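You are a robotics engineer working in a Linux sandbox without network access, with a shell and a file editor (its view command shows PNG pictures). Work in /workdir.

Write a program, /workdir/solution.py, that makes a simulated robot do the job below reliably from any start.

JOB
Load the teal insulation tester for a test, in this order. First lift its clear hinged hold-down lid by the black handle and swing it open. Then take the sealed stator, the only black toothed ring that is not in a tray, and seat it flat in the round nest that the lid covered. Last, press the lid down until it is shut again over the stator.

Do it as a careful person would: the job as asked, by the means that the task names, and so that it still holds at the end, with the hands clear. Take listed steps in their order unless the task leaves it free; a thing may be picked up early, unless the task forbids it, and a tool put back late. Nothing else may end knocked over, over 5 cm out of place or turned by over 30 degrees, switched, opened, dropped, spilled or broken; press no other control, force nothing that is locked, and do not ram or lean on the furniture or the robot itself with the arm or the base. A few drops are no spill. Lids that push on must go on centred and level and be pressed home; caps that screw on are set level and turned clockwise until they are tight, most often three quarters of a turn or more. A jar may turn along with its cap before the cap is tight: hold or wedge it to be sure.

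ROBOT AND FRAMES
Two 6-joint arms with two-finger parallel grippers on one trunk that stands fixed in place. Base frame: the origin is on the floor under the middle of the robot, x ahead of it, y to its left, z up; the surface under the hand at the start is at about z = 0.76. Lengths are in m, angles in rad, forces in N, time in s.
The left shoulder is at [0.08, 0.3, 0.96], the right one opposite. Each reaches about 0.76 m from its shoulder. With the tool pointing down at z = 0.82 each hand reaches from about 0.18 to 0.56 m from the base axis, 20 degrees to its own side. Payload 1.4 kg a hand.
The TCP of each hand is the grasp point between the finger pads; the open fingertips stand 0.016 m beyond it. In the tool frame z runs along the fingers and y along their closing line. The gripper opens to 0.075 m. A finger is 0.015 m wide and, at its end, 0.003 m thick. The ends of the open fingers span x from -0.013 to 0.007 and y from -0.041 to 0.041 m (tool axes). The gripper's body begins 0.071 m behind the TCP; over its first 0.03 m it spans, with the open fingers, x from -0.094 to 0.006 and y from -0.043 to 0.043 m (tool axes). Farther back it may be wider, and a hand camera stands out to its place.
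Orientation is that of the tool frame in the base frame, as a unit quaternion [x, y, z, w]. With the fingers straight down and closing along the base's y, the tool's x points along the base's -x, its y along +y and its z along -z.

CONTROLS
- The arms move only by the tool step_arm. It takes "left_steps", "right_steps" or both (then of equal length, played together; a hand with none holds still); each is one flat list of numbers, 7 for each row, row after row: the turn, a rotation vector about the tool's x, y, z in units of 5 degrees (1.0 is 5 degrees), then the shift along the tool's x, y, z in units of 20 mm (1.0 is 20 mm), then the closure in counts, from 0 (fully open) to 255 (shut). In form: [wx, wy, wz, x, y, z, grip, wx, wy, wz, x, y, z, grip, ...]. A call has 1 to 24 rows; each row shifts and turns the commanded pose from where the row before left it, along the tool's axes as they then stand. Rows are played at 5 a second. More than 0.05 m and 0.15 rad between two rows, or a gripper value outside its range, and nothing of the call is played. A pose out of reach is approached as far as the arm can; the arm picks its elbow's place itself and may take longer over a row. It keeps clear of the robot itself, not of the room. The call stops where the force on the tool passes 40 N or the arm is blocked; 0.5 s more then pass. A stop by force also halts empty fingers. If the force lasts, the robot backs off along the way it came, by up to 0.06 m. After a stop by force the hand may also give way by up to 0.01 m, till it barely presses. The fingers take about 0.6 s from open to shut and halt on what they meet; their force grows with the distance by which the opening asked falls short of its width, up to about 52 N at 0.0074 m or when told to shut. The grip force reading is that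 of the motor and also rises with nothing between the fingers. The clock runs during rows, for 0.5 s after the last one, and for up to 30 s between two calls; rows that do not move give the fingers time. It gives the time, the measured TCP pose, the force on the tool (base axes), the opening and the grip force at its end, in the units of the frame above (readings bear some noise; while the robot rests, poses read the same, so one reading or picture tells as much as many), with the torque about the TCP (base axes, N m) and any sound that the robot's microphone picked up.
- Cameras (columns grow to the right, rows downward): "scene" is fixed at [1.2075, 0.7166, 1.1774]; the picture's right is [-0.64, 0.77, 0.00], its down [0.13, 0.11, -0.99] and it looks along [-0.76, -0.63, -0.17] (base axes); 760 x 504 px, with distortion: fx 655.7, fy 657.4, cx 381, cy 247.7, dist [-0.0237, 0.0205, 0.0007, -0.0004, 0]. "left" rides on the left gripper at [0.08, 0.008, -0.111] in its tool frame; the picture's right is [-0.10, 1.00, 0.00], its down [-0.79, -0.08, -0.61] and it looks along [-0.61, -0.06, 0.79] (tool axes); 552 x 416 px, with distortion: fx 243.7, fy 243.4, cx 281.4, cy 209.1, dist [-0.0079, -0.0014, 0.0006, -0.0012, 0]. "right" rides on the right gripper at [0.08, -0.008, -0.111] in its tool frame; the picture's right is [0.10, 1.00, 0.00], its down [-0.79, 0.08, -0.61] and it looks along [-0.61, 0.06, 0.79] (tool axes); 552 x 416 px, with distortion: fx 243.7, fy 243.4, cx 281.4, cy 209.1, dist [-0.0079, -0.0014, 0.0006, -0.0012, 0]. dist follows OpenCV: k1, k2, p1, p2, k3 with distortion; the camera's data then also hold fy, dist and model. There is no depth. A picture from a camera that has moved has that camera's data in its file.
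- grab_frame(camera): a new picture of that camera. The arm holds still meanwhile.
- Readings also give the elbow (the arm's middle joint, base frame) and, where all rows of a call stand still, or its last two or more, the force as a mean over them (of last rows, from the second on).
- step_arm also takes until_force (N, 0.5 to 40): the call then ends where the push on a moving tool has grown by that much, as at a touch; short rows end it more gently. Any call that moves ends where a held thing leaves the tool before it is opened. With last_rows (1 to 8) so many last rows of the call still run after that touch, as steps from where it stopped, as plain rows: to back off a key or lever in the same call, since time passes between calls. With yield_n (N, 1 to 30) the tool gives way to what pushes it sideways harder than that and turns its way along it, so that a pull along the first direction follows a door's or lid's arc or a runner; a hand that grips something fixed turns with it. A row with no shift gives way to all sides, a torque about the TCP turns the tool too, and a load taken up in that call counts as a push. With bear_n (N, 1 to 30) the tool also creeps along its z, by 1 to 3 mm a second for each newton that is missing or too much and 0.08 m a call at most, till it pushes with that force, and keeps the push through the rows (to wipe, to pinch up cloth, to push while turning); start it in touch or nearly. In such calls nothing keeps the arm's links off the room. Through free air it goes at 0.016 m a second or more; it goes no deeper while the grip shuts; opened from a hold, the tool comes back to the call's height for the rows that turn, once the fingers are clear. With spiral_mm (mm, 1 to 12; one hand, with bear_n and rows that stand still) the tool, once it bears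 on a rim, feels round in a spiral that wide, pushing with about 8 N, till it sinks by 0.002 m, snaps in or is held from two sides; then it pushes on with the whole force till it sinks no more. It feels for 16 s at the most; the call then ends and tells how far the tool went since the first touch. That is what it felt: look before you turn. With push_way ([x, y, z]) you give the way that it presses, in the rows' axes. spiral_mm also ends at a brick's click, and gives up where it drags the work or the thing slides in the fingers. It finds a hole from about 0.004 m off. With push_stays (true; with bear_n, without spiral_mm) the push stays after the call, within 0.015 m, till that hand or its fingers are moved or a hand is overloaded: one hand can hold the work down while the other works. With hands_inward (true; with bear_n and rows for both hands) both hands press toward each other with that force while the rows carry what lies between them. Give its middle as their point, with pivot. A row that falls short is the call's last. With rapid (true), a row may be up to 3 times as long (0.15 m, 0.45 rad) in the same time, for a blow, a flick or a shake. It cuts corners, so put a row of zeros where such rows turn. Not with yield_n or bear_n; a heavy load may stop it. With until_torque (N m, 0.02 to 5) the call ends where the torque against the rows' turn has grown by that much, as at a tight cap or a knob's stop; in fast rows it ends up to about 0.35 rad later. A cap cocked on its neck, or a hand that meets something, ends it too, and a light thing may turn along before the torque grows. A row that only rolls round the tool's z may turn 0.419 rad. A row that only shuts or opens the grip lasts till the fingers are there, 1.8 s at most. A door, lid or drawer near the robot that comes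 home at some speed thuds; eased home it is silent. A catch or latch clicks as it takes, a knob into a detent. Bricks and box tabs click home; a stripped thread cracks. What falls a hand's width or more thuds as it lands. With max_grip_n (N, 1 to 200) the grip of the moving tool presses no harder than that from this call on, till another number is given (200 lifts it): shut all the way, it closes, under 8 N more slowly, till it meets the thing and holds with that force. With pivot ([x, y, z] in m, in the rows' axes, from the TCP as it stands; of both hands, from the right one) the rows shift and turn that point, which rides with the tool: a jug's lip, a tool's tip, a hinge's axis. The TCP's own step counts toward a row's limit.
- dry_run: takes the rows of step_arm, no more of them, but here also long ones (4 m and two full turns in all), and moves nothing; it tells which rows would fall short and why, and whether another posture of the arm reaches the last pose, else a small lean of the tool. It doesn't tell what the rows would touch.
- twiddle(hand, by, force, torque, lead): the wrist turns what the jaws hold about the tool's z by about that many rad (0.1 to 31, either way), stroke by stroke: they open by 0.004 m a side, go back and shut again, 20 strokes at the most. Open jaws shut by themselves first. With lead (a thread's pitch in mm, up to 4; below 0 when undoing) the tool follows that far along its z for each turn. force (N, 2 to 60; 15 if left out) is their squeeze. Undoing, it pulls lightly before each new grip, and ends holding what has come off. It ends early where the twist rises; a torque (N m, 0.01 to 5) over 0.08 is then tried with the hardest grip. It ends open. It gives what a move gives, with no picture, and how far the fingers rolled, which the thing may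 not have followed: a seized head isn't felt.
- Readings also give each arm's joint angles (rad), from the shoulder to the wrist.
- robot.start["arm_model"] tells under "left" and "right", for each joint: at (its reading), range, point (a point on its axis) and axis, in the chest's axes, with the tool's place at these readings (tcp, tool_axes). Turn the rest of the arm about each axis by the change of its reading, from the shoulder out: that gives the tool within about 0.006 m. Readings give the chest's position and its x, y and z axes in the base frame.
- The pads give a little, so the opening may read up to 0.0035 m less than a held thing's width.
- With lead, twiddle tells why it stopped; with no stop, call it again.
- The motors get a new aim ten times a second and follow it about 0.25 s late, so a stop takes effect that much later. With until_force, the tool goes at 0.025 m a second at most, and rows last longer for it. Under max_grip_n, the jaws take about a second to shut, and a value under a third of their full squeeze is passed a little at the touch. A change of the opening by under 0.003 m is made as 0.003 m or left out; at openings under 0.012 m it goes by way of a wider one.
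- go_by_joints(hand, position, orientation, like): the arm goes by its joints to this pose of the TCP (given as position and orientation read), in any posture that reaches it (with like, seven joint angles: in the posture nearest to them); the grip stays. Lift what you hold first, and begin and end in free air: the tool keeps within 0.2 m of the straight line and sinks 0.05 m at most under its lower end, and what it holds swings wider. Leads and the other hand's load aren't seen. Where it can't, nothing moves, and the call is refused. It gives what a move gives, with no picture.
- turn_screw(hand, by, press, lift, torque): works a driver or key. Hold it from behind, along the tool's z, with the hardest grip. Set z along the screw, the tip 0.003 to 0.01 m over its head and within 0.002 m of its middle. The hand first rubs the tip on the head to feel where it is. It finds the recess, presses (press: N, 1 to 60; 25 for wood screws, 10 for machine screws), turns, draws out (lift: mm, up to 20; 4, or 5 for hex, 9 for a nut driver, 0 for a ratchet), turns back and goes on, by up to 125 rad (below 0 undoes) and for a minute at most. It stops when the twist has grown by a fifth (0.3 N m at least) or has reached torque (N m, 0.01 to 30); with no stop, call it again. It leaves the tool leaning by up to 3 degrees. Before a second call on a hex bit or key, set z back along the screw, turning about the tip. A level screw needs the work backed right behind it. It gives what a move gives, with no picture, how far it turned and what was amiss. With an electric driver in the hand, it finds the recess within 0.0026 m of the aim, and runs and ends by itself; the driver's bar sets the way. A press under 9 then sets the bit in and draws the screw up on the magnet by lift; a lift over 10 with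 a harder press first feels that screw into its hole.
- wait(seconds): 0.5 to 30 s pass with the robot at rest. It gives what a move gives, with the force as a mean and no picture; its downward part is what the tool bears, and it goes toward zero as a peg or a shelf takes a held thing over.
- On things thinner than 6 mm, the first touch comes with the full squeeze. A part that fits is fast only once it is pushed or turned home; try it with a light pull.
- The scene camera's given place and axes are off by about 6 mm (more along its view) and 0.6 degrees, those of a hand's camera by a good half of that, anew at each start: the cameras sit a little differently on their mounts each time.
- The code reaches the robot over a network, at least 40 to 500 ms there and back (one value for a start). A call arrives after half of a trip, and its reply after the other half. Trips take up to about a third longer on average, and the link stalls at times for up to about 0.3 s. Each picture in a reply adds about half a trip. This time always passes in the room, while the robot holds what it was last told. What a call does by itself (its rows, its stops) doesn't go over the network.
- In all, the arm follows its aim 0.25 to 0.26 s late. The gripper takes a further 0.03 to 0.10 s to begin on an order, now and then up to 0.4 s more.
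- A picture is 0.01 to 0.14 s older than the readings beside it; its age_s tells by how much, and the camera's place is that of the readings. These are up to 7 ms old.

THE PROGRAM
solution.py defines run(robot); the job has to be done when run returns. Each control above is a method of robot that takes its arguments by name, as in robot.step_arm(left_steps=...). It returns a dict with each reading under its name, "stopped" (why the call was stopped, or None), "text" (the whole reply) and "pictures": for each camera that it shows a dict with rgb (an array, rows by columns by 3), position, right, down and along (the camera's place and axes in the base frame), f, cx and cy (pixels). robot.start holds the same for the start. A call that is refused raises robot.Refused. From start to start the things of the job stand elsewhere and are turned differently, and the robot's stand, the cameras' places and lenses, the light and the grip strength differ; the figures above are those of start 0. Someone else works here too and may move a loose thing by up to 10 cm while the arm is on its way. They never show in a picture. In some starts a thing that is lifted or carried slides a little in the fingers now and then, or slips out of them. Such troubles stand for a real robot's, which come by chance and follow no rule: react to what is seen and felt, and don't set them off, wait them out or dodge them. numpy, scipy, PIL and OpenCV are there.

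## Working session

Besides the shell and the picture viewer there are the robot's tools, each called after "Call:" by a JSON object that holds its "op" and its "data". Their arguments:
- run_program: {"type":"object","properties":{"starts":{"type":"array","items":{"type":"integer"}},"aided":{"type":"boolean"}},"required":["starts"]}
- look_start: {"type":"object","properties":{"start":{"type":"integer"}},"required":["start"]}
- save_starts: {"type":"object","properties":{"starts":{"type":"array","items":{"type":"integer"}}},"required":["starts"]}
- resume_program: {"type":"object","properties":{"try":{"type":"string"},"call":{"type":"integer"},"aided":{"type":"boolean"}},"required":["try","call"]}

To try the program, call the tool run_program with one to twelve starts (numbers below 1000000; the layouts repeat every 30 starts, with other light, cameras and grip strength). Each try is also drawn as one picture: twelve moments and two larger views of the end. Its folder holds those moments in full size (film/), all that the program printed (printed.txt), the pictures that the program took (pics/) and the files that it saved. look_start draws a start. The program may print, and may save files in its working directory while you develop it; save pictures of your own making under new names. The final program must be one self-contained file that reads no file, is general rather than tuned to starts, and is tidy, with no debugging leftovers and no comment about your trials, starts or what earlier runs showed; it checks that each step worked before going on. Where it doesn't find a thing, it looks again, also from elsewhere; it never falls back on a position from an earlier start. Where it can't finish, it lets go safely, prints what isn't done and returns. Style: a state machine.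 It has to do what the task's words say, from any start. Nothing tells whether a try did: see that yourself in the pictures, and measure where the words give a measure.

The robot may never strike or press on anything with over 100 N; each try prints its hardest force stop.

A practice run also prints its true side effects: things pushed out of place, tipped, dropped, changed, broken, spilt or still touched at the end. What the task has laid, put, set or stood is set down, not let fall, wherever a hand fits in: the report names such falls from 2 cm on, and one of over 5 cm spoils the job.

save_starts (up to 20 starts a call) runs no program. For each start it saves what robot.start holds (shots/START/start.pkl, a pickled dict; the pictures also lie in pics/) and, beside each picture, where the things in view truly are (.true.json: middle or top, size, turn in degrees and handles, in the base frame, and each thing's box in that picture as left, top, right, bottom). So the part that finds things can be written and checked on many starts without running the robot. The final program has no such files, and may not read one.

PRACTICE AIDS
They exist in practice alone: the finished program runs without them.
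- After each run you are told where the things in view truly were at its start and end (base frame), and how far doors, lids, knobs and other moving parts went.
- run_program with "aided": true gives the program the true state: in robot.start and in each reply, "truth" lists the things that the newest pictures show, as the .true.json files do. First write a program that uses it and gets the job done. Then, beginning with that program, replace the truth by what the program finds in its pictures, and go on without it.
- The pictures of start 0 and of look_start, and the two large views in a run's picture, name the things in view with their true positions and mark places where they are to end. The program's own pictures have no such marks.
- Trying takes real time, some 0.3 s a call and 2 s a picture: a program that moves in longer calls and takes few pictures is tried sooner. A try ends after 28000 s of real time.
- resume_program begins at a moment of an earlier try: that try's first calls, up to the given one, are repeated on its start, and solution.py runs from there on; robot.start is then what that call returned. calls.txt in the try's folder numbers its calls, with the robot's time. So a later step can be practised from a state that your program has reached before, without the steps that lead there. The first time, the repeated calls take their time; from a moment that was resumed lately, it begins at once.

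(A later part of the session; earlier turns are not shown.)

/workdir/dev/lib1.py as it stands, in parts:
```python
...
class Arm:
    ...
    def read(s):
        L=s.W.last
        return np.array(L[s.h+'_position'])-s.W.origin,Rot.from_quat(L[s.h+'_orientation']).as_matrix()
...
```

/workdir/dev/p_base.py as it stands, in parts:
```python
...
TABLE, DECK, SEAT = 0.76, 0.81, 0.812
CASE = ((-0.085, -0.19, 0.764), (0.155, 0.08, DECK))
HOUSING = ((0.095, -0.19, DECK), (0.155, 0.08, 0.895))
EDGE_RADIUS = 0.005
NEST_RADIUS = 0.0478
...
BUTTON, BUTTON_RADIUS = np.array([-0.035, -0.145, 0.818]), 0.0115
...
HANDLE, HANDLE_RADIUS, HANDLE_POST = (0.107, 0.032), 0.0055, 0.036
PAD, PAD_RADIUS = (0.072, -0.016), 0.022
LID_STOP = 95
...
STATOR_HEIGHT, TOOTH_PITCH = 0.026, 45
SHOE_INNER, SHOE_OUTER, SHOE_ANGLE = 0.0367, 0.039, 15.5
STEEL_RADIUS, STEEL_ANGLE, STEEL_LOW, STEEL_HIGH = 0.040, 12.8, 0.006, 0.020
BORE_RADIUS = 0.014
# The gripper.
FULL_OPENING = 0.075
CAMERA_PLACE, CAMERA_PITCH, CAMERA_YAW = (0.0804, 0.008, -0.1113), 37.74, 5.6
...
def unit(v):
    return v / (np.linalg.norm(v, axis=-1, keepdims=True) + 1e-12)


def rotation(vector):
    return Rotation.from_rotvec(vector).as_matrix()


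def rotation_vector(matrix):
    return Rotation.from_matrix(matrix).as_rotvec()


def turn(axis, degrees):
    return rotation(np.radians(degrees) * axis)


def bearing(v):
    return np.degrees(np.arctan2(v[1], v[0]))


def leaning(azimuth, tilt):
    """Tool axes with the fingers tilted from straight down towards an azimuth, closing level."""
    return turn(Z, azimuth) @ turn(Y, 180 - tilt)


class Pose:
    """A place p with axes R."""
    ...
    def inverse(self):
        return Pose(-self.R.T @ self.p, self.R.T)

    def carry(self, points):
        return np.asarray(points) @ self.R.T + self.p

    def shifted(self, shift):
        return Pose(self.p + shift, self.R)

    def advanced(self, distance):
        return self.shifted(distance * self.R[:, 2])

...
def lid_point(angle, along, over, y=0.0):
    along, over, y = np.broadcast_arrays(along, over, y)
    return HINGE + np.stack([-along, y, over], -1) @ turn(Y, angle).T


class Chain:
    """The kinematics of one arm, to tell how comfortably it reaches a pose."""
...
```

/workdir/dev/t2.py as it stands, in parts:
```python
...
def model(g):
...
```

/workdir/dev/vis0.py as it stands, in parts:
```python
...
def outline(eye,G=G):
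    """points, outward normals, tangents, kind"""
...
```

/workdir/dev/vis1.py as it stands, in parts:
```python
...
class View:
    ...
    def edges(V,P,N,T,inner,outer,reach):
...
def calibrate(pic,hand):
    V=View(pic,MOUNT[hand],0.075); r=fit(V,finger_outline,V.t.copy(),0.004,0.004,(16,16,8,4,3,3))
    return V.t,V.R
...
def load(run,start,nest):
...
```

```bash
cd /workdir/dev; cat > p_vis.py <<'E'


# ---------------------------------------------------------------- edge models

# Points on an outline. It parts the two named colours or, without names, dark from bright.
Edges = namedtuple("Edges", "points normals tangents inner outer", defaults=(None, None))
Fit = namedtuple("Fit", "pose matched shares")


def joined(pieces, inner=None, outer=None):
    """Edges from pieces of (points, normals, tangents, whether they are seen)."""
    parts = []
    for points, normals, tangents, seen in pieces:
        seen = np.broadcast_to(seen, len(points))
        parts.append([np.broadcast_to(a, points.shape)[seen] for a in (points, normals, tangents)])
    return Edges(*(np.vstack(a) for a in zip(*parts)), inner, outer)


def spokes(degrees):
    """Level unit vectors at these angles, and the tangents that go with them."""
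    angles = np.radians(np.atleast_1d(degrees))
    radial = np.c_[np.cos(angles), np.sin(angles), 0 * angles]
    return radial, np.cross(Z, radial)


def circle(centre, radius, count):
    radial, tangent = spokes(np.arange(count) * 360 / count)
    return centre + radius * radial, radial, tangent, True


def box_outline(box, eye):
    """The silhouette of a box with rounded edges."""
    low, high = np.array(box)
    for k, count in enumerate((30, 34, 6)):
        i, j, axis = (k + 1) % 3, (k + 2) % 3, np.eye(3)[k]
        for side_i, side_j in ((-1, -1), (-1, 1), (1, -1), (1, 1)):
            core = np.zeros(3)
            core[[i, j]] = ((low + high) / 2)[[i, j]] + ((high - low) / 2 - EDGE_RADIUS)[[i, j]] * (side_i, side_j)
            normal = unit(np.cross(axis, eye - core))
            normal *= np.sign(normal[i] * side_i)
            if normal[j] * side_j > 0:
                along = np.linspace(low[k] + 0.008, high[k] - 0.008, count)
                yield core + EDGE_RADIUS * normal + along[:, None] * axis, normal, axis


def tester_edges(eye):
    button = circle(BUTTON, BUTTON_RADIUS, 20)
    button[0][button[1] @ (eye - BUTTON) > 0, 2] = DECK
    case = [(p, n, t, p[:, 0] < HOUSING[0][0] - EDGE_RADIUS) for p, n, t in box_outline(CASE, eye)]
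    housing = [(p, n, t, p[:, 2] > DECK + 0.01) for p, n, t in box_outline(HOUSING, eye)]
    return [joined([circle(SEAT * Z, NEST_RADIUS, 60)], "tan", "teal"), joined([button], "green", "teal"),
            joined(case, "teal", "other"), joined(housing, "teal", "other")]


def stator_edges(eye):
    """The outline of the pole shoes, the rim of the bore and the shoes' steel faces."""

    def on_shoes(radius, angles, heights):
        teeth, angles, heights = np.meshgrid(np.arange(0, 360, TOOTH_PITCH), angles, heights)
        radial, tangent = spokes((teeth + angles).ravel())
        points = radius * radial + heights.reshape(-1, 1) * Z
        sight = unit(eye - points)
        return points, radial, tangent, (sight * radial).sum(1), (sight * tangent).sum(1)

    p, r, t, facing, _ = on_shoes(SHOE_OUTER, np.linspace(-11, 11, 6), STATOR_HEIGHT)
    shoes = [(p, r + Z, t, facing < -0.05)]
    p, r, t, facing, _ = on_shoes(SHOE_OUTER, np.linspace(-11, 11, 6), 0)
    shoes.append((p, r - Z, t, facing > 0.05))
    steel = []
    for side, height in ((-1, STEEL_LOW), (1, STEEL_HIGH)):
        p, r, t, facing, flank = on_shoes(SHOE_OUTER, side * SHOE_ANGLE, np.linspace(0.004, 0.022, 5))
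        clear = (facing < 0) & (p[:, 2] > 0.016) | (abs(facing) < 0.3)
        shoes.append((p, r + side * t, Z, clear & (facing * side * flank < 0)))
        p, r, t, facing, flank = on_shoes(SHOE_INNER, side * SHOE_ANGLE, (0.0175, 0.022))
        shoes.append((p, side * t - r, Z, (facing < 0) & (side * flank < 0)))
        p, r, t, facing, _ = on_shoes(STEEL_RADIUS, side * STEEL_ANGLE, np.linspace(0.009, 0.017, 4))
        steel.append((p, -side * t, Z, facing > 0.35))
        p, r, t, facing, _ = on_shoes(STEEL_RADIUS, np.linspace(-8, 8, 5), height)
        steel.append((p, -side * Z, t, facing > 0.35))
    return [joined(shoes), joined([circle(STEEL_HIGH * Z, BORE_RADIUS, 32)]), joined(steel)]


def finger_edges(eye):
    """The outline of the fully open fingers in the tool frame."""
    z, x = np.arange(0.013, -0.035, -0.003), np.arange(-0.004, -0.04, -0.003)
    thickness = np.interp(z, (-0.035, -0.02, -0.006, 0.004, 0.013), (0.0174, 0.0108, 0.0063, 0.0049, 0.0032))
    knots = (-0.04, -0.01, -0.004)
    lines = ((np.c_[0 * z + 0.005, thickness, z], Y),
             (np.c_[x, np.interp(x, knots, (5e-4, -2e-4, 4e-4)), np.interp(x, knots, (-0.03, 0.01, 0.016))], -Y),
             (np.array([[0.0043, 0.0012, 0.016], [0.0043, 0.002, 0.016]]), X + Z))
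    pieces = []
    for mirror in ((1, 1, 1), (1, -1, 1)):
        for line, normal in lines:
            points = (line + FULL_OPENING / 2 * Y) * mirror
            pieces.append((points, normal * mirror, unit(np.gradient(points, axis=0)), True))
    return [joined(pieces, "dark", "light")]


def finger_blocks(opening):
    """Convex blocks in the tool frame that cover the fingers and the gripper's body."""
    a = opening / 2
    tip = [(0.005, a, 0.016), (0.005, a + 0.003, 0.016), (-0.004, a, 0.016), (-0.01, a, 0.01)]
    waist = [(0.005, a, -0.006), (0.005, a + 0.0064, -0.006), (-0.022, a, -0.006)]
    root = [(0.005, a + 0.022, -0.043), (0.005, a + 0.027, -0.058), (-0.06, a, -0.058)]
    body = [(0.005, a + 0.03, -0.054), (0.005, 0, -0.054), (0.005, 0, -0.11), (0.005, 0.06, -0.11)]
    return [np.array(block) * (1, side, 1) for block in (tip + waist, waist + root, body) for side in (1, -1)]


# ---------------------------------------------------------------- pictures

def sample(image, pixels):
    flat = np.asarray(pixels, np.float32).reshape(-1, 1, 2)
    image = np.asarray(image, np.float32)
    values = [cv2.remap(image, flat[i:i + 30000], None, cv2.INTER_LINEAR) for i in range(0, len(flat), 30000)]
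    return np.concatenate(values).reshape(pixels.shape[:-1] + image.shape[2:])


class View:
    """A picture of a hand camera. Its colours are taken relative to the grey of the gripper."""

    def __init__(self, picture, tool, mount, opening):
        self.picture, self.camera = picture, tool @ mount
        image = picture["rgb"].astype(np.float32) + 2
        rows, columns = image.shape[:2]
        grey = image[int(rows * 0.89):int(rows * 0.985), int(columns * 0.4):int(columns * 0.62)].mean((0, 1))
        image *= grey[1] / grey
        self.image = cv2.GaussianBlur(image, (0, 0), 0.7)
        self.shade = np.log(self.image.mean(2) / grey[1])
        soft = cv2.GaussianBlur(image, (0, 0), 1.3)
        red, blue = np.log(soft[..., 0] / soft[..., 1]), np.log(soft[..., 2] / soft[..., 1])
        light = soft.mean(2) / grey[1]
        teal = (red < -0.06) & (blue > -0.07) & (blue < 0.25) & (light > 0.6)
        self.colours = dict(teal=teal, other=~teal & (light > 0.8), dark=light < 1.7, light=light >= 1.7,
                            tan=(red > 0.05) & (red < 0.25) & (blue < -0.14) & (light > 1.0),
                            green=(red < -0.28) & (blue < -0.15) & (light > 0.8),
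                            copper=(red > 0.25) & (blue < -0.15) & (light > 0.6))
        self.free = np.ones((rows, columns), np.uint8)
        for block in finger_blocks(opening) if opening is not None else ():
            self.hide(tool.carry(block))

    def hide(self, points):
        """Ignore what lies behind a convex body."""
        hull = cv2.convexHull(np.round(self.project(points)).astype(np.int32))
        cv2.fillConvexPoly(self.free, hull, 0)
        cv2.polylines(self.free, [hull], True, 0, 4)

    def project(self, points):
        picture = self.picture
        local = (np.asarray(points) - self.camera.p) @ self.camera.R
        depth = np.maximum(local[..., 2], 1e-3)
        x, y = np.clip(local[..., 0] / depth, -9, 9), np.clip(local[..., 1] / depth, -9, 9)
        k1, k2, p1, p2, k3 = picture["dist"]
        r2 = np.minimum(x * x + y * y, 4)
        gain = 1 + r2 * (k1 + r2 * (k2 + r2 * k3))
        return np.stack([picture["cx"] + picture["f"] * (x * gain + 2 * p1 * x * y + p2 * (r2 + 2 * x * x)),
                         picture["cy"] + picture["fy"] * (y * gain + 2 * p2 * x * y + p1 * (r2 + 2 * y * y))], -1)

    def on_level(self, pixel, height):
        """About where a pixel's ray meets a level, or None."""
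        picture = self.picture
        ray = self.camera.R @ ((pixel[0] - picture["cx"]) / picture["f"], (pixel[1] - picture["cy"]) / picture["fy"], 1)
        return self.camera.p + ray * (height - self.camera.p[2]) / ray[2] if ray[2] < -0.15 else None

    def has(self, colour, points):
        return sample(self.colours[colour] * self.free, self.project(points))

    def across(self, points, normals, tangents):
        """The pixels of edge points, and the directions in the picture that point outward."""
        pixels = self.project(points)
        outward = unit(self.project(points + 1e-4 * tangents) - pixels)[..., ::-1] * (1, -1)
        return pixels, outward * np.sign(((self.project(points + 1e-4 * normals) - pixels) * outward).sum(-1))[..., None]

    def contrast(self, pixels, outward, gap):
        """How much darker it is just inside edge points than just outside."""
        pair = np.stack([pixels - gap * outward, pixels + gap * outward])
        inside, outside = sample(self.shade, pair)
        return np.clip(outside - inside, -0.5, 0.5) * (sample(self.free, pair).min(0) > 0.99)

    def trace(self, edges, pose, reach):
        """Search across a model's edges for those of the picture, up to reach pixels away."""
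        pixels, outward = self.across(pose.carry(edges.points), edges.normals @ pose.R.T, edges.tangents @ pose.R.T)
        offsets = np.arange(-reach, reach + 0.1, 0.5)
        line = pixels[:, None] + np.arange(-reach - 4, reach + 4.1, 0.5)[:, None] * outward[:, None]

        def at(values, offset):
            return values[:, int(8 + 2 * offset):][:, :len(offsets)]

        free = sample(self.free, line) > 0.99
        if edges.inner:
            colour = sample(self.image, line)
            inner, outer = (free & (sample(self.colours[name], line) > 0.5) for name in (edges.inner, edges.outer))
            step = ((at(colour, 0.5) - at(colour, -0.5)) * unit(at(colour, 2.5) - at(colour, -2.5))).sum(2)
            valid = (at(inner, -2.5) | at(inner, -4)) & (at(outer, 2.5) | at(outer, 4)) & (step > 1)
        else:
            grey = sample(self.image.mean(2), line)
            step = at(grey, 0.5) - at(grey, -0.5)
            valid = at(free, -1) & at(free, 1) & (step > 1 + 0.07 * at(grey, 0))
        rows = np.arange(len(pixels))
        best = np.clip((step * valid * np.exp(-0.5 * (offsets / reach) ** 2)).argmax(1), 1, len(offsets) - 2)
        before, peak, after = step[rows, best - 1], step[rows, best], step[rows, best + 1]
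        found = valid[rows, best] & (peak >= before) & (peak >= after)
        offset = offsets[best] + 0.25 * (before - after) / np.minimum(before - 2 * peak + after, -1e-6)
        return (pixels + offset[:, None] * outward)[found], outward[found], edges.points[found], at(free, 0)[:, 2 * reach].sum()

    def fit(self, model, guess, pivot, metres, degrees, reaches):
        """Move a model from a guess, good to about so many metres and degrees, onto the picture's edges."""

        def placed(change):
            R = rotation(change[3:])
            return Pose(pivot + change[:3] + R @ (guess.p - pivot), R @ guess.R)

        def misses(change):
            return ((self.project(placed(change).carry(points)) - pixels) * outward).sum(1)

        change, prior = np.zeros(6), np.diag(np.repeat((metres, np.radians(degrees)), 3) ** -2)
        for reach in reaches:
            pose = placed(change)
            traces = [self.trace(e, pose, reach) for e in model(pose.inverse().carry(self.camera.p)) if len(e.points)
                      or None] if False else [self.trace(e, pose, reach) for e in model(pose.inverse().carry(self.camera.p))]
            pixels, outward, points = (np.vstack([trace[i] for trace in traces]) for i in range(3))
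            scale = max(0.7, reach / 4)
            for _ in range(5):
                miss = misses(change)
                J = np.stack([(misses(change + 1e-5 * e) - miss) / 1e-5 for e in np.eye(6)], 1)
                weighted = J.T * 0.5 / (scale ** 2 + miss ** 2)
                change = change - np.linalg.solve(weighted @ J + prior, weighted @ miss + prior @ change)
        parts = np.split(abs(misses(change)) < 1, np.cumsum([len(trace[0]) for trace in traces])[:-1])
        matched = np.array([part.sum() for part in parts])
        return Fit(placed(change), matched, matched / np.maximum([trace[3] for trace in traces], 12))


def camera_mount(picture, side):
    """Where a camera really sits on its gripper, from the open fingers in its picture."""
    axes = turn(Z, side * CAMERA_YAW) @ turn(Y, -CAMERA_PITCH) @ turn(Z, 90)
    nominal = Pose(np.multiply(CAMERA_PLACE, (1, side, 1)), axes)
    fit = View(picture, Pose(), nominal, None).fit(finger_edges, Pose(), nominal.p, 0.004, 0.23, (16, 16, 8, 4, 3, 3))
    return fit.pose.inverse() @ nominal if fit.shares[0] > 0.3 else nominal


def fit_tester(view, guess, pivot, metres=0.008, degrees=3.5):
    fit = view.fit(tester_edges, guess, pivot, metres, degrees, (25, 25, 12, 6, 3, 3))
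    return fit.pose if fit.matched.sum() > 60 and (fit.matched > 14).sum() >= 2 else None


def search_tester(view):
    """The tester's pose, from a green button on a teal deck with a tan nest."""
    deck = np.stack(np.meshgrid(np.linspace(-0.075, 0.06, 6), np.linspace(-0.18, 0.07, 11), DECK), -1).reshape(-1, 3)
    deck = deck[np.hypot(deck[:, 0], deck[:, 1]) > NEST_RADIUS]
    nest = circle(SEAT * Z, 0.036, 16)[0]
    _, _, stats, centres = cv2.connectedComponentsWithStats(view.colours["green"] * view.free)
    guesses = []
    for pixel in centres[1:][stats[1:, cv2.CC_STAT_AREA] > 12]:
        button = view.on_level(pixel, BUTTON[2] - 0.002)
        for yaw in range(-50, 51, 5) if button is not None else ():
            guess = Pose((button - turn(Z, yaw) @ BUTTON) * (1, 1, 0), turn(Z, yaw))
            guesses.append((view.has("teal", guess.carry(deck)).mean() + 0.3 * view.has("tan", guess.carry(nest)).mean(), guess))
    score, guess = max(guesses, key=lambda g: g[0], default=(0, None))
    if score < 0.35:
        return None
    pose = fit_tester(view, guess, guess.carry(SEAT * Z), 0.03, 5)
    return pose and fit_tester(view, pose, pose.carry(SEAT * Z))


def lid_angle(view):
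    """The lid's angle, from its black handle and its copper pad; None if they aren't seen."""
    angles, scores = np.arange(-4, LID_STOP + 4, 0.5), []
    rim = circle(0 * Z, 1, 24)[0]
    for angle in angles:
        bar = lid_point(angle, *HANDLE, np.linspace(-0.024, 0.024, 13))
        posts = lid_point(angle, HANDLE[0], np.tile(np.linspace(0.008, 0.022, 3), 2), np.repeat((-HANDLE_POST, HANDLE_POST), 3))
        cores = np.vstack([bar, posts])
        tangents = np.repeat([Y, turn(Y, angle) @ Z], (len(bar), len(posts)), 0)
        normals = unit(np.cross(tangents, view.camera.p - cores))
        handle = sum(view.contrast(*view.across(cores + HANDLE_RADIUS * n, n, tangents), 1.5).mean() for n in (normals, -normals))
        inside, outside = (view.has("copper", lid_point(angle, PAD[0] + r * rim[:, 0], PAD[1], r * rim[:, 1])).mean()
                           for r in (0.8 * PAD_RADIUS, 1.3 * PAD_RADIUS))
        scores.append(handle + 0.5 * (inside - outside))
    return angles[np.argmax(scores)] if max(scores) > 0.25 else None


def fit_stator(view, guess, metres=0.004, degrees=2.5):
    fit = view.fit(stator_edges, guess, guess.carry(STATOR_HEIGHT / 2 * Z), metres, degrees, (8, 6, 4, 3, 2))
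    return fit.pose if fit.shares[0] > 0.35 and fit.shares[1] > 0.4 and fit.matched.sum() > 50 else None


def locate_stator(view, place, scope=0.012):
    """The pose of a stator that lies flat about here, at any turn."""
    steps = np.arange(-scope, scope + 1e-6, 0.002)
    places = place + np.stack(np.meshgrid(steps, steps, 0), -1).reshape(-1, 3)
    guesses = []
    for yaw in range(0, TOOTH_PITCH, 5):
        R = turn(Z, yaw)
        points, normals, tangents = (np.vstack(a) @ R.T for a in list(zip(*stator_edges((view.camera.p - place) @ R)))[:3])
        outward = view.across(place + points, normals, tangents)[1]
        scores = view.contrast(view.project(places[:, None] + points), outward, 2).mean(1)
        guesses.append((scores.max(), Pose(places[scores.argmax()], R)))
    return fit_stator(view, max(guesses, key=lambda g: g[0])[1])


def on_case(places, margin):
    low, high = np.array(CASE)[:, :2]
    return ((places[..., :2] > low - margin) & (places[..., :2] < high + margin)).all(-1)


def search_stator(view):
    """The stator that lies by itself near the tester, or on its deck."""
    cell = 0.004
    xs, ys = np.arange(-0.52, 0.25, cell), np.arange(-0.55, 0.4, cell)
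    radii = np.hypot(*np.mgrid[-16:17, -16:17]) * cell
    disc, ring = ((mask / mask.sum()).astype(np.float32) for mask in (radii < 0.036, (radii > 0.05) & (radii < 0.064)))
    patches = []
    for level in (TABLE, DECK):
        places = np.stack(np.meshgrid(xs, ys, level), -1)[:, :, 0]
        pixels = view.project(places + STATOR_HEIGHT / 2 * Z)
        seen = sample(view.free, pixels)
        shade = seen * sample(view.shade + 0.5 * view.colours["teal"], pixels)
        (disc_seen, disc_shade), (ring_seen, ring_shade) = ([cv2.filter2D(a, -1, k) for a in (seen, shade)] for k in (disc, ring))
        contrast = ring_shade / (ring_seen + 1e-6) - disc_shade / (disc_seen + 1e-6)
        contrast *= (disc_seen > 0.6) & (ring_seen > 0.3) & (on_case(places, 0.02 if level == TABLE else 0.01) == (level == DECK))
        peaks = (contrast == cv2.dilate(contrast, np.ones((15, 15)))) & (contrast > 0.25)
        patches += zip(contrast[peaks], places[peaks])
    found = [locate_stator(view, place, 0.016) for _, place in sorted(patches, key=lambda patch: -patch[0])[:5]]
    found = [pose for pose in found if pose]
    for pose in found:
        if not any(0.05 < np.linalg.norm(other.p - pose.p) < 0.14 for other in found):
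            return pose
    return None
E
python3 - <<'E'
s=open('p_vis.py').read()
a=s.index("            traces = [self.trace(e, pose, reach) for e in model(pose.inverse().carry(self.camera.p)) if len")
b=s.index("            pixels, outward, points = (np.vstack")
s=s[:a]+"            traces = [self.trace(edges, pose, reach) for edges in model(pose.inverse().carry(self.camera.p))]\n"+s[b:]
s=s.replace("""    values = [cv2.remap(image, flat[i:i + 30000], None, cv2.INTER_LINEAR) for i in range(0, len(flat), 30000)]
    return np.concatenate(values).reshape(pixels.shape[:-1] + image.shape[2:])""","""    values = [cv2.remap(image, flat[i:i + 30000], None, cv2.INTER_LINEAR) for i in range(0, len(flat), 30000)]
    return np.concatenate(values or [image[:0]]).reshape(pixels.shape[:-1] + image.shape[2:])""")
open('p_vis.py','w').write(s)
E
cat > t8.py <<'E'
exec(open('p_base.py').read()+open('p_vis.py').read())
import pickle,time,vis1
np.set_printoptions(precision=4,suppress=True,linewidth=170)
for s in range(0,30,3):
    d=pickle.load(open(f'../shots/{s}/start.pkl','rb'))
    for h,side in (('left',1),('right',-1)):
        m=camera_mount(d['pictures'][h],side); t,R=vis1.calibrate(d['pictures'][h],h)
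        print(s,h,((m.p-t)*1000).round(2),np.degrees(rotation_vector(m.R@R.T)).round(2))
L=pickle.load(open('../runs/007_start17/log.pkl','rb'))
for i,e in enumerate(L):
    V=View(e['pic'],Pose(*e['pose']),Pose(*e['mount']),e['state'][e['cam']+'_gripper_width'])
    t0=time.time();T=search_tester(V);t1=time.time();a=lid_angle(V);t2=time.time();st=search_stator(V);t3=time.time()
    print(i,e['cam'],T and ((T.carry(SEAT*Z)*1000).round(1),round(T.tilt,1)),'lid',a,e['truth']['tester lid']['now'],st and ((st.p*1000).round(1),round(st.tilt,1),round(bearing(st.R[:,0]),1)),np.round([t1-t0,t2-t1,t3-t2],2))
E
python3 t8.py
```

```text
0 left [ 0.03  0.04 -0.05] [ 0.03  0.   -0.  ]
0 right [-0.01 -0.01  0.03] [-0.    0.01 -0.01]
3 left [-0.01  0.03  0.03] [0.01 0.01 0.01]
3 right [ 0.01 -0.02 -0.  ] [-0.01  0.01 -0.  ]
6 left [0.01 0.03 0.05] [ 0.02 -0.   -0.  ]
6 right [-0.01 -0.02 -0.03] [-0.    0.01 -0.01]
9 left [ 0.02  0.02 -0.12] [ 0.01 -0.   -0.  ]
9 right [ 0.   -0.   -0.01] [ 0.01 -0.   -0.01]
12 left [ 0.03  0.04 -0.02] [ 0.03 -0.   -0.02]
12 right [-0.01 -0.03 -0.04] [ 0.    0.01 -0.01]
15 left [-0.01  0.    0.02] [ 0.    0.01 -0.  ]
15 right [ 0.02 -0.01 -0.02] [-0. -0. -0.]
18 left [0.01 0.   0.08] [-0.01 -0.01  0.  ]
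18 right [-0.02 -0.01  0.07] [-0.   -0.01 -0.01]
21 left [-0.01 -0.    0.07] [-0.01 -0.01  0.01]
21 right [-0.    0.06 -0.25] [ 0.03  0.02 -0.01]
24 left [ 0.01  0.01 -0.03] [ 0.01 -0.01 -0.  ]
24 right [-0.01 -0.01  0.03] [-0.  0. -0.]
27 left [-0.    0.02  0.  ] [ 0.01  0.01 -0.  ]
27 right [ 0.03 -0.   -0.03] [ 0.   -0.   -0.01]
0 right (array([  0.1,   0.1, 811.9]), np.float64(0.0)) lid -0.5 -0.0 None [0.11 0.15 0.8 ]
1 left (array([  0. ,   0. , 811.9]), np.float64(0.1)) lid 0.5 -0.0 None [0.11 0.18 0.74]
2 left None lid 0.0 -0.0 None [0.   0.15 0.76]
3 right (array([ -0.,   0., 812.]), np.float64(0.0)) lid 44.5 45.2 None [0.11 0.14 0.73]
4 left None lid 46.0 45.2 None [0.05 0.14 0.75]
5 left None lid 44.0 45.2 None [0.   0.15 0.79]
6 right (array([  0.1,   0.1, 811.9]), np.float64(0.0)) lid 44.5 45.2 None [0.1  0.16 0.79]
7 right (array([ -0. ,  -0.1, 812. ]), np.float64(0.0)) lid 44.5 45.2 None [0.12 0.15 0.73]
8 right (array([  0.,   0., 812.]), np.float64(0.0)) lid 51.5 53.8 None [0.12 0.16 0.76]
9 right (array([  0.1,   0.2, 811.9]), np.float64(0.1)) lid 20.0 64.8 None [0.1  0.16 0.77]
10 right (array([  0. ,   0.1, 811.9]), np.float64(0.0)) lid 78.5 75.7 None [0.11 0.16 0.73]
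11 right (array([  0.,   0., 812.]), np.float64(0.0)) lid 88.5 85.2 None [0.1  0.15 0.72]
12 right (array([ -0. ,   0.1, 812. ]), np.float64(0.0)) lid 96.0 94.8 None [0.1  0.15 0.71]
13 right (array([  0.,  -0., 812.]), np.float64(0.0)) lid 98.5 95.0 None [0.1  0.14 0.71]
14 right (array([  0. ,  -0.1, 812. ]), np.float64(0.0)) lid 98.0 95.0 None [0.09 0.13 0.66]
15 left None lid 96.0 95.0 None [0.   0.13 0.43]
16 right (array([  0.,   0., 812.]), np.float64(0.0)) lid 96.0 94.9 None [0.09 0.13 0.68]
17 left None lid 94.5 94.9 None [0.04 0.13 0.73]
18 left (array([ -0.1,   0. , 812.1]), np.float64(0.0)) lid 94.5 94.9 None [0.11 0.15 0.76]
19 left (array([ -0.,   0., 812.]), np.float64(0.0)) lid None 94.9 (array([-218.5, -185.7,  758.7]), np.float64(1.6), np.float64(1.2)) [0.11 0.15 0.73]
20 left None lid None 94.9 (array([-218. , -185.8,  758.3]), np.float64(0.9), np.float64(1.3)) [0.06 0.15 0.69]
21 left None lid None 94.9 (array([-217.5, -187.3,  758.5]), np.float64(1.3), np.float64(1.7)) [0.06 0.14 0.74]
22 left None lid None 94.9 (array([-218.4, -185.8,  756.5]), np.float64(1.6), np.float64(1.6)) [0.06 0.15 0.73]
23 left None lid None 94.9 (array([-218.2, -185.6,  757.4]), np.float64(1.5), np.float64(1.7)) [0.05 0.14 0.71]
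```

```bash
cd /workdir/dev; ls p_*; cat > p_arm.py <<'E'


# ---------------------------------------------------------------- arms

class Hitch(Exception):
    """A step didn't go as it should."""


class Station:
    """What both arms share: the robot, its latest readings and the work frame."""

    def __init__(self, robot):
        self.robot, self.readings, self.frame = robot, robot.start, Pose()


class Arm:
    """One arm. It is steered in the work frame, by readings that pictures of the tester correct."""

    def __init__(self, station, name):
        start = station.robot.start
        self.station, self.name, self.side = station, name, 1 if name == "left" else -1
        self.chain = Chain(start["arm_model"][name], Pose(start["chest position"], np.transpose(start["chest axes"])))
        self.mount = camera_mount(start["pictures"][name], self.side)
        self.home = self.aim = self.reading
        self.closure = 0
        self.error = Pose()
        self.held = None

    @property
    def reading(self):
        readings = self.station.readings
        return Pose(readings[self.name + "_position"], Rotation.from_quat(readings[self.name + "_orientation"]).as_matrix())

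    @property
    def pose(self):
        reading = self.reading
        return self.station.frame.inverse() @ Pose(reading.p + self.error.p, self.error.R @ reading.R)

    @property
    def opening(self):
        return self.station.readings[self.name + "_gripper_width"]

    def correct(self, pose):
        """Take this as the tool's true pose."""
        pose, reading = self.station.frame @ pose, self.reading
        self.error = Pose(pose.p - reading.p, pose.R @ reading.R.T)

    def as_read(self, pose):
        pose = self.station.frame @ pose
        return Pose(pose.p - self.error.p, self.error.R.T @ pose.R)

    def slack(self, *poses):
        return min(self.chain.slack(self.as_read(pose)) for pose in poses)

    def azimuth(self, place):
        """The direction from the shoulder to a place."""
        return bearing(place - self.station.frame.inverse().carry(self.chain.shoulder))

    def play(self, aim, step, **options):
        shift, spin = aim.p - self.aim.p, rotation_vector(self.aim.R.T @ aim.R)
        count = int(max(np.linalg.norm(shift) / step, np.linalg.norm(spin) / 0.12)) + 1
        rows = [np.r_[np.degrees(spin) / count / 5, shift @ self.aim.R @ rotation(spin * i / count) / count / 0.02, self.closure]
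                for i in range(count)]
        self.aim = aim
        for first in range(0, count, 24):
            options[self.name + "_steps"] = np.concatenate(rows[first:first + 24]).tolist()
            self.station.readings = self.station.robot.step_arm(**options)
            if self.station.readings["stopped"]:
                self.aim = self.reading
                raise Hitch(f"the {self.name} arm was stopped: {self.station.readings['stopped']}")

    def move(self, goal, keep=0.0, step=0.03):
        """Go straight to a pose. So much of the command's lead over the soft arm is kept up."""
        goal, reading = self.as_read(goal), self.reading
        lead = self.aim.p - reading.p
        keep = min(keep, MAX_LEAD / (np.linalg.norm(lead) + 1e-9))
        self.play(Pose(goal.p + keep * lead, rotation(keep * rotation_vector(self.aim.R @ reading.R.T)) @ goal.R), step)

    def settle(self, goal, tolerance=0.0015, tries=6):
        """Work the tool up to a pose in free air; the distance that is left is returned."""
        for _ in range(tries):
            if np.linalg.norm(self.pose.p - goal.p) < tolerance:
                break
            self.move(goal, keep=1, step=0.015)
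        return np.linalg.norm(self.pose.p - goal.p)

    def relax(self):
        self.move(self.pose, step=0.015)

    def set_opening(self, opening, **options):
        self.closure = round(255 * (1 - opening / FULL_OPENING))
        self.play(self.aim, 1, **options)

    def grip(self, force):
        self.set_opening(0, max_grip_n=force)

    def look(self):
        picture = self.station.robot.grab_frame(camera=self.name)["pictures"][self.name]
        return View(picture, self.pose, self.mount, self.opening)

    def sight(self, view):
        """Correct the arm's pose, and the view's with it, by the tester in that view."""
        tester = fit_tester(view, Pose(), self.pose.p)
        if tester:
            self.correct(tester.inverse() @ self.pose)
            view.camera = self.pose @ self.mount
        return tester is not None
E
sed -i 's/^FULL_OPENING = 0.075$/FULL_OPENING = 0.075\nMAX_LEAD = 0.07/' p_base.py
cat > p_job.py <<'E'


# ---------------------------------------------------------------- poses of the hand

def first_comfortable(arm, poses, slack=0.2):
    """The first pose that leaves the arm this much slack, else the one that leaves most."""
    best = max(((min(arm.slack(pose), slack), -i, pose) for i, pose in enumerate(poses)), key=lambda b: b[:2])
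    if best[0] < 0.03:
        raise Hitch(f"the {arm.name} arm can't reach")
    return best[2]


def gaze_pose(arm, place):
    """From here the camera sees a place on the table, clear of the fingers."""
    poses = []
    for tilt, swing in ((20, 0), (20, -25), (10, 0), (10, -45), (30, 0), (40, 0)):
        azimuth = arm.azimuth(place) + arm.side * swing
        poses.append(Pose(place + turn(Z, azimuth) @ (-0.004 * tilt, 0, 0.2), leaning(azimuth, tilt)))
    return first_comfortable(arm, poses)


def inspection_pose(arm, shift=(0, 0, 0)):
    """From here the camera sees the nest and the lid at any angle, and the hand is clear of both."""
    place = np.array([-0.13, 0.04 * arm.side, 0.95]) + shift
    return first_comfortable(arm, [Pose(place, leaning(azimuth * arm.side, tilt)) for tilt in (42, 35, 52) for azimuth in (-20, -35)])


def handle_pose(angle, tilt):
    """The pads above and below the handle's bar, turned a little towards the shoulder."""
    axes = leaning(0, tilt) @ turn(Z, -90) @ turn(Y, 15)
    return Pose(lid_point(angle, *HANDLE, -0.012), axes).advanced(0.001)


def handle_way(arm, angles):
    """Poses that hold the handle at these angles, as far as the fingers stay clear of the lid's edge."""
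    way = []
    for angle in angles:
        poses = (handle_pose(angle, tilt) for tilt in np.arange(max(58 - angle, 24), 105 - angle, 2))
        pose = next((p for p in poses if arm.slack(p, Pose(p.p + (0.02, 0, 0.035), turn(Y, -6) @ p.R)) > 0.12), None)
        if pose is None:
            break
        way.append(pose)
    return way


def push_pose(angle):
    """The back of the shut fingers against the lid's front rim, beside the copper pad."""
    axes = leaning(-12, 70)
    return Pose(lid_point(angle, 0.125, -0.033, 0.028) - axes @ (-0.029, 0, -0.006), axes)


def draw_pose(angle, tilt):
    """The shut fingers laid over the top edge of the raised lid."""
    axes = leaning(-15, tilt)
    return Pose(lid_point(angle, 0.125, 0.002, 0.0) - axes @ (0.005, 0, 0.001), axes)


def wall_grasp(side, azimuth, tilt):
    """The tool on a stator: one finger in the bore, the other on a pole shoe."""
    return Pose(turn(Z, azimuth) @ (-0.004, side * 0.026, 0.0245), leaning(azimuth, tilt))


def drawn_out(pose, distance):
    """Moved back along the middle of the fingers' wedge."""
    return pose.shifted(pose.R @ turn(Y, 18) @ Z * -distance)


def stator_hull(pose):
    return pose.carry(np.vstack([circle(z * Z, STEEL_RADIUS, 16)[0] for z in (0, STATOR_HEIGHT)]))


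# ---------------------------------------------------------------- the job

class State(Enum):
    FIND_TESTER = auto()
    CHECK_OPEN = auto()
    LIFT_LID = auto()
    PUSH_LID = auto()
    FIND_STATOR = auto()
    GRASP_STATOR = auto()
    SEAT_STATOR = auto()
    CHECK_SEAT = auto()
    CHECK_SHUT = auto()
    DRAW_LID = auto()
    PRESS_LID = auto()
    DONE = auto()


class Job:
    def __init__(self, robot):
        self.station = Station(robot)
        self.left, self.right = Arm(self.station, "left"), Arm(self.station, "right")
        self.arm = self.left
        self.lid = None
        self.stator = None
        self.undone = ["open the lid", "seat the stator", "shut the lid"]

    def park(self, arm):
        place = arm.home.p + (-0.05, 0.16 * arm.side if arm is self.right else 0.03, 0.09)
        arm.move(self.station.frame.inverse() @ Pose(place, leaning(bearing(place - arm.chain.shoulder), 18)), step=0.045)

    def use(self, arm):
        if arm is not self.arm:
            self.park(self.arm)
            self.arm = arm
        return arm

    def inspect(self, arm):
        for shift in ((0, 0, 0), (-0.02, 0.04, 0.02), (-0.02, -0.05, 0)):
            arm.move(inspection_pose(arm, shift))
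            view = arm.look()
            if arm.sight(view):
                yield view

    def read_lid(self):
        arm = self.use(self.left)
        for view in self.inspect(arm):
            self.lid = lid_angle(view)
            if self.lid is not None:
                return
        raise Hitch("the lid isn't seen")

    def find_tester(self):
        self.park(self.right)
        arm = self.left
        arm.move(Pose((0.37, 0.28, 0.97), leaning(0, 22)))
        for place, azimuth in (((0.37, 0.12, 0.98), -25), ((0.36, 0.0, 0.98), -40), ((0.38, 0.22, 0.98), 0)):
            arm.move(Pose(place, leaning(azimuth, 25)))
            tester = search_tester(arm.look())
            if tester:
                tool, yaw = tester.inverse() @ arm.pose, bearing(tester.R[:, 0])
                self.station.frame = Pose(tester.carry(SEAT * Z) * (1, 1, 0), turn(Z, yaw if abs(yaw) > 8 else 0))
                arm.correct(tool)
                return State.CHECK_OPEN
        raise Hitch("the tester isn't seen")

    def check_open(self):
        self.read_lid()
        if self.lid > 90:
            return State.FIND_STATOR
        return State.PUSH_LID if self.lid > 45 else State.LIFT_LID

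    def take_handle(self, pose):
        arm = self.left
        arm.set_opening(0.032)
        arm.move(pose.advanced(-0.07))
        arm.move(pose.advanced(-0.045))
        arm.sight(arm.look())
        arm.settle(pose.advanced(-0.03), 0.003)
        arm.move(pose, keep=1, step=0.015)
        arm.settle(pose, 0.002, 4)
        arm.grip(12)
        self.check_handle()

    def check_handle(self):
        if not 0.006 < self.left.opening < 0.015:
            raise Hitch("the handle isn't between the fingers")

    def leave_handle(self):
        arm = self.left
        arm.relax()
        arm.set_opening(0.02)
        arm.move(arm.pose.advanced(-0.07), step=0.015)

    def lift_lid(self):
        arm = self.left
        way = handle_way(arm, np.arange(max(self.lid, 0), 85, 6))
        if len(way) < 2:
            raise Hitch("the handle is out of reach")
        self.take_handle(way[0])
        for pose in way[1:] + way[-1:]:
            arm.move(pose, keep=0.9, step=0.008)
            self.check_handle()
        self.leave_handle()
        return State.CHECK_OPEN

    def push_lid(self):
        arm = self.left
        arm.set_opening(0)
        start = push_pose(self.lid)
        arm.move(start.shifted((-0.055, 0, 0)))
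        arm.settle(start.shifted((-0.04, 0, 0)), 0.004, 3)
        for angle in np.linspace(self.lid, LID_STOP + 3, int((LID_STOP - self.lid) / 8) + 3):
            arm.move(push_pose(angle), keep=0.8, step=0.008)
        arm.move(push_pose(LID_STOP).shifted((-0.1, 0, -0.005)), step=0.02)
        return State.CHECK_OPEN

    def find_stator(self):
        arm = self.use(self.left)
        arm.set_opening(FULL_OPENING)
        for x, y in ((-0.2, -0.13), (-0.2, 0.02), (-0.2, -0.28), (-0.05, -0.06)):
            arm.move(gaze_pose(arm, np.array([x, y, TABLE])))
            view = arm.look()
            arm.sight(view)
            self.stator = search_stator(view)
            if self.stator:
                return State.GRASP_STATOR
        raise Hitch("the stator isn't seen")

    def nest_grasp(self, arm, tilt):
        return [wall_grasp(arm.side, -arm.side * 8, tilt).shifted(z * Z) for z in (SEAT, SEAT + 0.06)]

    def plan_grasp(self):
        options = []
        for arm in (self.left, self.right):
            for tilt in (42, 45):
                at_nest = arm.slack(*self.nest_grasp(arm, tilt))
                outward = arm.azimuth(self.stator.p)
                offset = (bearing(self.stator.R[:, 0]) - outward + 22.5) % TOOTH_PITCH - 22.5
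                for swing in offset + TOOTH_PITCH * np.arange(-1, 2):
                    grasp = wall_grasp(arm.side, outward + swing, tilt).shifted(self.stator.p)
                    slack = min(at_nest, arm.slack(grasp, drawn_out(grasp, 0.07)))
                    if slack > 0.05:
                        merit = min(slack, 0.4) - abs(swing) / 500 - tilt / 50 - 0.1 * (arm is self.right)
                        options.append((merit, arm, wall_grasp(arm.side, outward + swing - bearing(self.stator.R[:, 0]), tilt)))
        if not options:
            raise Hitch("the stator is out of reach")
        return max(options, key=lambda option: option[0])[1:]

    def follow_stator(self, arm, scope):
        found = locate_stator(arm.look(), self.stator.p, scope)
        if not found:
            raise Hitch("the stator has moved")
        teeth = round((bearing(self.stator.R[:, 0]) - bearing(found.R[:, 0])) / TOOTH_PITCH)
        self.stator = found @ Pose(R=turn(Z, teeth * TOOTH_PITCH))

    def see_held(self, arm):
        view = arm.look()
        found = fit_stator(view, arm.pose @ arm.held, 0.004, 6)
        if not found or arm.opening < 0.018:
            raise Hitch("the stator isn't in the hand")
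        arm.held = arm.pose.inverse() @ found
        view.hide(stator_hull(found))
        return view

    def grasp_stator(self):
        arm, grasp = self.plan_grasp()
        if arm is not self.arm:
            next(self.inspect(self.use(arm)), None)
        arm.set_opening(0.045)
        goal = self.stator @ grasp
        arm.move(drawn_out(goal, 0.07).shifted(0.06 * Z))
        arm.move(drawn_out(goal, 0.06))
        self.follow_stator(arm, 0.02)
        arm.settle(drawn_out(self.stator @ grasp, 0.04), 0.004, 2)
        arm.settle(drawn_out(self.stator @ grasp, 0.026), 0.002, 4)
        self.follow_stator(arm, 0.006)
        arm.settle(drawn_out(self.stator @ grasp, 0.022), 0.0015, 4)
        for distance in (0.015, 0.008, 0.002):
            arm.move(drawn_out(self.stator @ grasp, distance), keep=1, step=0.008)
        arm.settle(self.stator @ grasp, 0.0015, 3)
        self.follow_stator(arm, 0.006)
        arm.held = arm.pose.inverse() @ self.stator
        arm.grip(200)
        arm.move(arm.pose.shifted(0.04 * Z), keep=1, step=0.01)
        self.see_held(arm)
        return State.SEAT_STATOR

    def carrying(self, arm, place, azimuth):
        """The tool's pose that has the held stator level at a place."""
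        tool = arm.held.inverse()
        return Pose(place, turn(Z, azimuth - bearing(tool.R[:, 2]))) @ tool

    def seat_stator(self):
        arm = self.arm
        azimuth = -arm.side * 8
        here = (arm.pose @ arm.held).p
        low = max(here[2], TABLE + 0.025)
        arm.move(self.carrying(arm, (-0.155, 0, low), azimuth), keep=1, step=0.02)
        self.see_held(arm)
        arm.move(self.carrying(arm, (-0.15, 0, 0.855), azimuth), keep=1, step=0.015)
        arm.move(self.carrying(arm, (-0.08, 0, 0.852), azimuth), keep=1, step=0.015)
        arm.sight(self.see_held(arm))
        arm.settle(self.carrying(arm, (-0.065, 0, 0.847), azimuth), 0.004, 2)
        arm.move(self.carrying(arm, (0, 0, 0.845), azimuth), keep=1, step=0.015)
        arm.sight(self.see_held(arm))
        arm.settle(self.carrying(arm, (0, 0, 0.836), azimuth))
        arm.sight(self.see_held(arm))
        for z in (0.83, 0.824, 0.819, 0.816):
            arm.move(self.carrying(arm, (0, 0, z), azimuth), keep=1, step=0.006)
        arm.sight(self.see_held(arm))
        arm.set_opening(0.04)
        arm.held = None
        arm.move(drawn_out(arm.pose, 0.045), step=0.01)
        arm.look()
        return State.CHECK_SEAT

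    def check_seat(self):
        self.arm.set_opening(FULL_OPENING)
        for view in self.inspect(self.arm):
            found = locate_stator(view, SEAT * Z, 0.004)
            if found and np.linalg.norm(found.p - SEAT * Z) < 0.004 and found.tilt < 4:
                return State.CHECK_SHUT
        return State.FIND_STATOR

    def check_shut(self):
        self.read_lid()
        if self.lid < 1.6 and "press" in self.undone:
            return State.DONE
        return State.PRESS_LID if self.lid < 62 else State.DRAW_LID

    def draw_lid(self):
        arm = self.left
        arm.set_opening(0)
        tilt = next((t for t in range(50, 80, 2) if arm.slack(draw_pose(LID_STOP, t).shifted(0.03 * Z)) > 0.12), 80)
        start = draw_pose(self.lid, tilt)
        arm.move(start.shifted((-0.08, 0, 0.04)))
        arm.move(start.shifted((0, 0, 0.022)), step=0.02)
        arm.settle(start.shifted((0, 0, 0.012)), 0.003, 3)
        arm.look()
        for angle in np.arange(self.lid, 50, -7):
            pose = draw_pose(angle, tilt)
            arm.move(pose.shifted(0.025 * pose.R[:, 0]), step=0.008)
        arm.relax()
        arm.move(arm.pose.shifted((0, 0, 0.02)), step=0.015)
        arm.move(arm.pose.advanced(-0.05), step=0.02)
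        return State.CHECK_SHUT

    def press_lid(self):
        arm = self.left
        way = handle_way(arm, np.linspace(0, max(self.lid, 0), int(abs(self.lid) / 6) + 2))[::-1]
        self.take_handle(way[0])
        for pose in way[1:]:
            arm.move(pose, keep=0.9, step=0.006)
            self.check_handle()
        for _ in range(3):
            arm.move(way[-1].shifted(-0.008 * Z), keep=0.9, step=0.004)
        self.leave_handle()
        self.undone.append("press")
        return State.CHECK_SHUT

    def run(self):
        state = State.FIND_TESTER
        for _ in range(16):
            print("==", state.name)
            state = getattr(self, state.name.lower())()
            if state is State.DONE:
                break
        self.park(self.arm)


def run(robot):
    Job(robot).run()
E
cat > p_dev.py <<'E'


# ---- development hooks
import pickle, traceback, sys
np.set_printoptions(precision=4, suppress=True, linewidth=170)
LOG = []; DEV = {}
def mm(v): return (np.asarray(v)*1000).round(1)
def _wrap(cls, name, after):
    f = getattr(cls, name)
    def g(self, *a, **k):
        r = f(self, *a, **k); after(self, r, *a, **k); return r
    setattr(cls, name, g)
def _line(): 
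    f=sys._getframe()
    while f and not isinstance(f.f_locals.get('self'), Job): f=f.f_back
    return f'{f.f_code.co_name[:12]}:{f.f_lineno}' if f else ''
def _mv(s, r, goal, keep=0.0, step=0):
    L = s.station.readings
    print(f"{_line():17s}{s.name[0]} t{L['clock']:.0f} k{keep} pos", mm(s.pose.p), 'err', mm(s.pose.p-goal.p), np.degrees(rotation_vector(s.pose.R@goal.R.T)).round(1), 'lead', mm(s.aim.p-s.reading.p), 'w', L[s.name+'_gripper_width'], L[s.name+'_grasp_force'], L.get('sound') or '')
_wrap(Arm, 'move', _mv)
_wrap(Arm, 'set_opening', lambda s, r, o, **k: print(f'{_line():17s}opening', o, '->', s.opening, s.station.readings[s.name+'_grasp_force'], 'pos', mm(s.pose.p), s.station.readings.get('sound') or ''))
def _look(self):
    r = self.station.robot.grab_frame(camera=self.name)
    T = {t['name']: t for t in r.get('truth') or []}
    V = View(r['pictures'][self.name], self.pose, self.mount, self.opening)
    e = dict(pic=V.picture, truth=T, tool=(self.pose.p, self.pose.R), mount=(self.mount.p, self.mount.R), opening=self.opening, hand=self.name, tag=_line(), frame=(self.station.frame.p, self.station.frame.R), held=self.held and (self.held.p, self.held.R))
    txt = ''
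    if 'tester nest' in T: DEV['nest'] = np.array(T['tester nest']['top'])*[1, 1, 0]
    if 'tester lid' in T: txt += f" LID {T['tester lid']['now']}"
    st = T.get('sealed stator')
    if st and 'nest' in DEV: txt += f" ST {mm(st['centre']-DEV['nest']-[0,0,0.013])} yaw {st['yaw']%45} tilt {st['tilt']}"
    print(f'   look#{len(LOG)} {_line()}', txt); LOG.append(e)
    return V
Arm.look = _look
_wrap(Arm, 'sight', lambda s, r, v: print('      sight', r, 'error', mm(s.error.p), np.degrees(rotation_vector(s.error.R)).round(1)))
def _fit(s, r, model, *a):
    if model is not finger_edges: print('      fit', model.__name__[:6], r.matched, r.shares.round(2), mm(r.pose.carry(SEAT*Z) if model is tester_edges else r.pose.p), 'tilt', round(r.pose.tilt, 1), 'yaw', round(bearing(r.pose.R[:, 0]) % (45 if model is stator_edges else 360), 1))
_wrap(View, 'fit', _fit)
_lid = lid_angle
def lid_angle(v, *a):
    r = _lid(v, *a); print('      lid', r); return r
def run(robot):
    try: Job(robot).run()
    except Exception: traceback.print_exc(file=sys.stdout)
    pickle.dump(LOG, open('log.pkl', 'wb'))
E
cat > mk.sh <<'E'
cd /workdir/dev
if [ "$1" = final ]; then cat p_base.py p_vis.py p_arm.py p_job.py > ../solution.py; else cat p_base.py p_vis.py p_arm.py p_job.py p_dev.py $1 > ../solution.py; fi
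python3 -m py_compile ../solution.py
E
sh mk.sh
```

```text
p_base.py
p_vis.py
```

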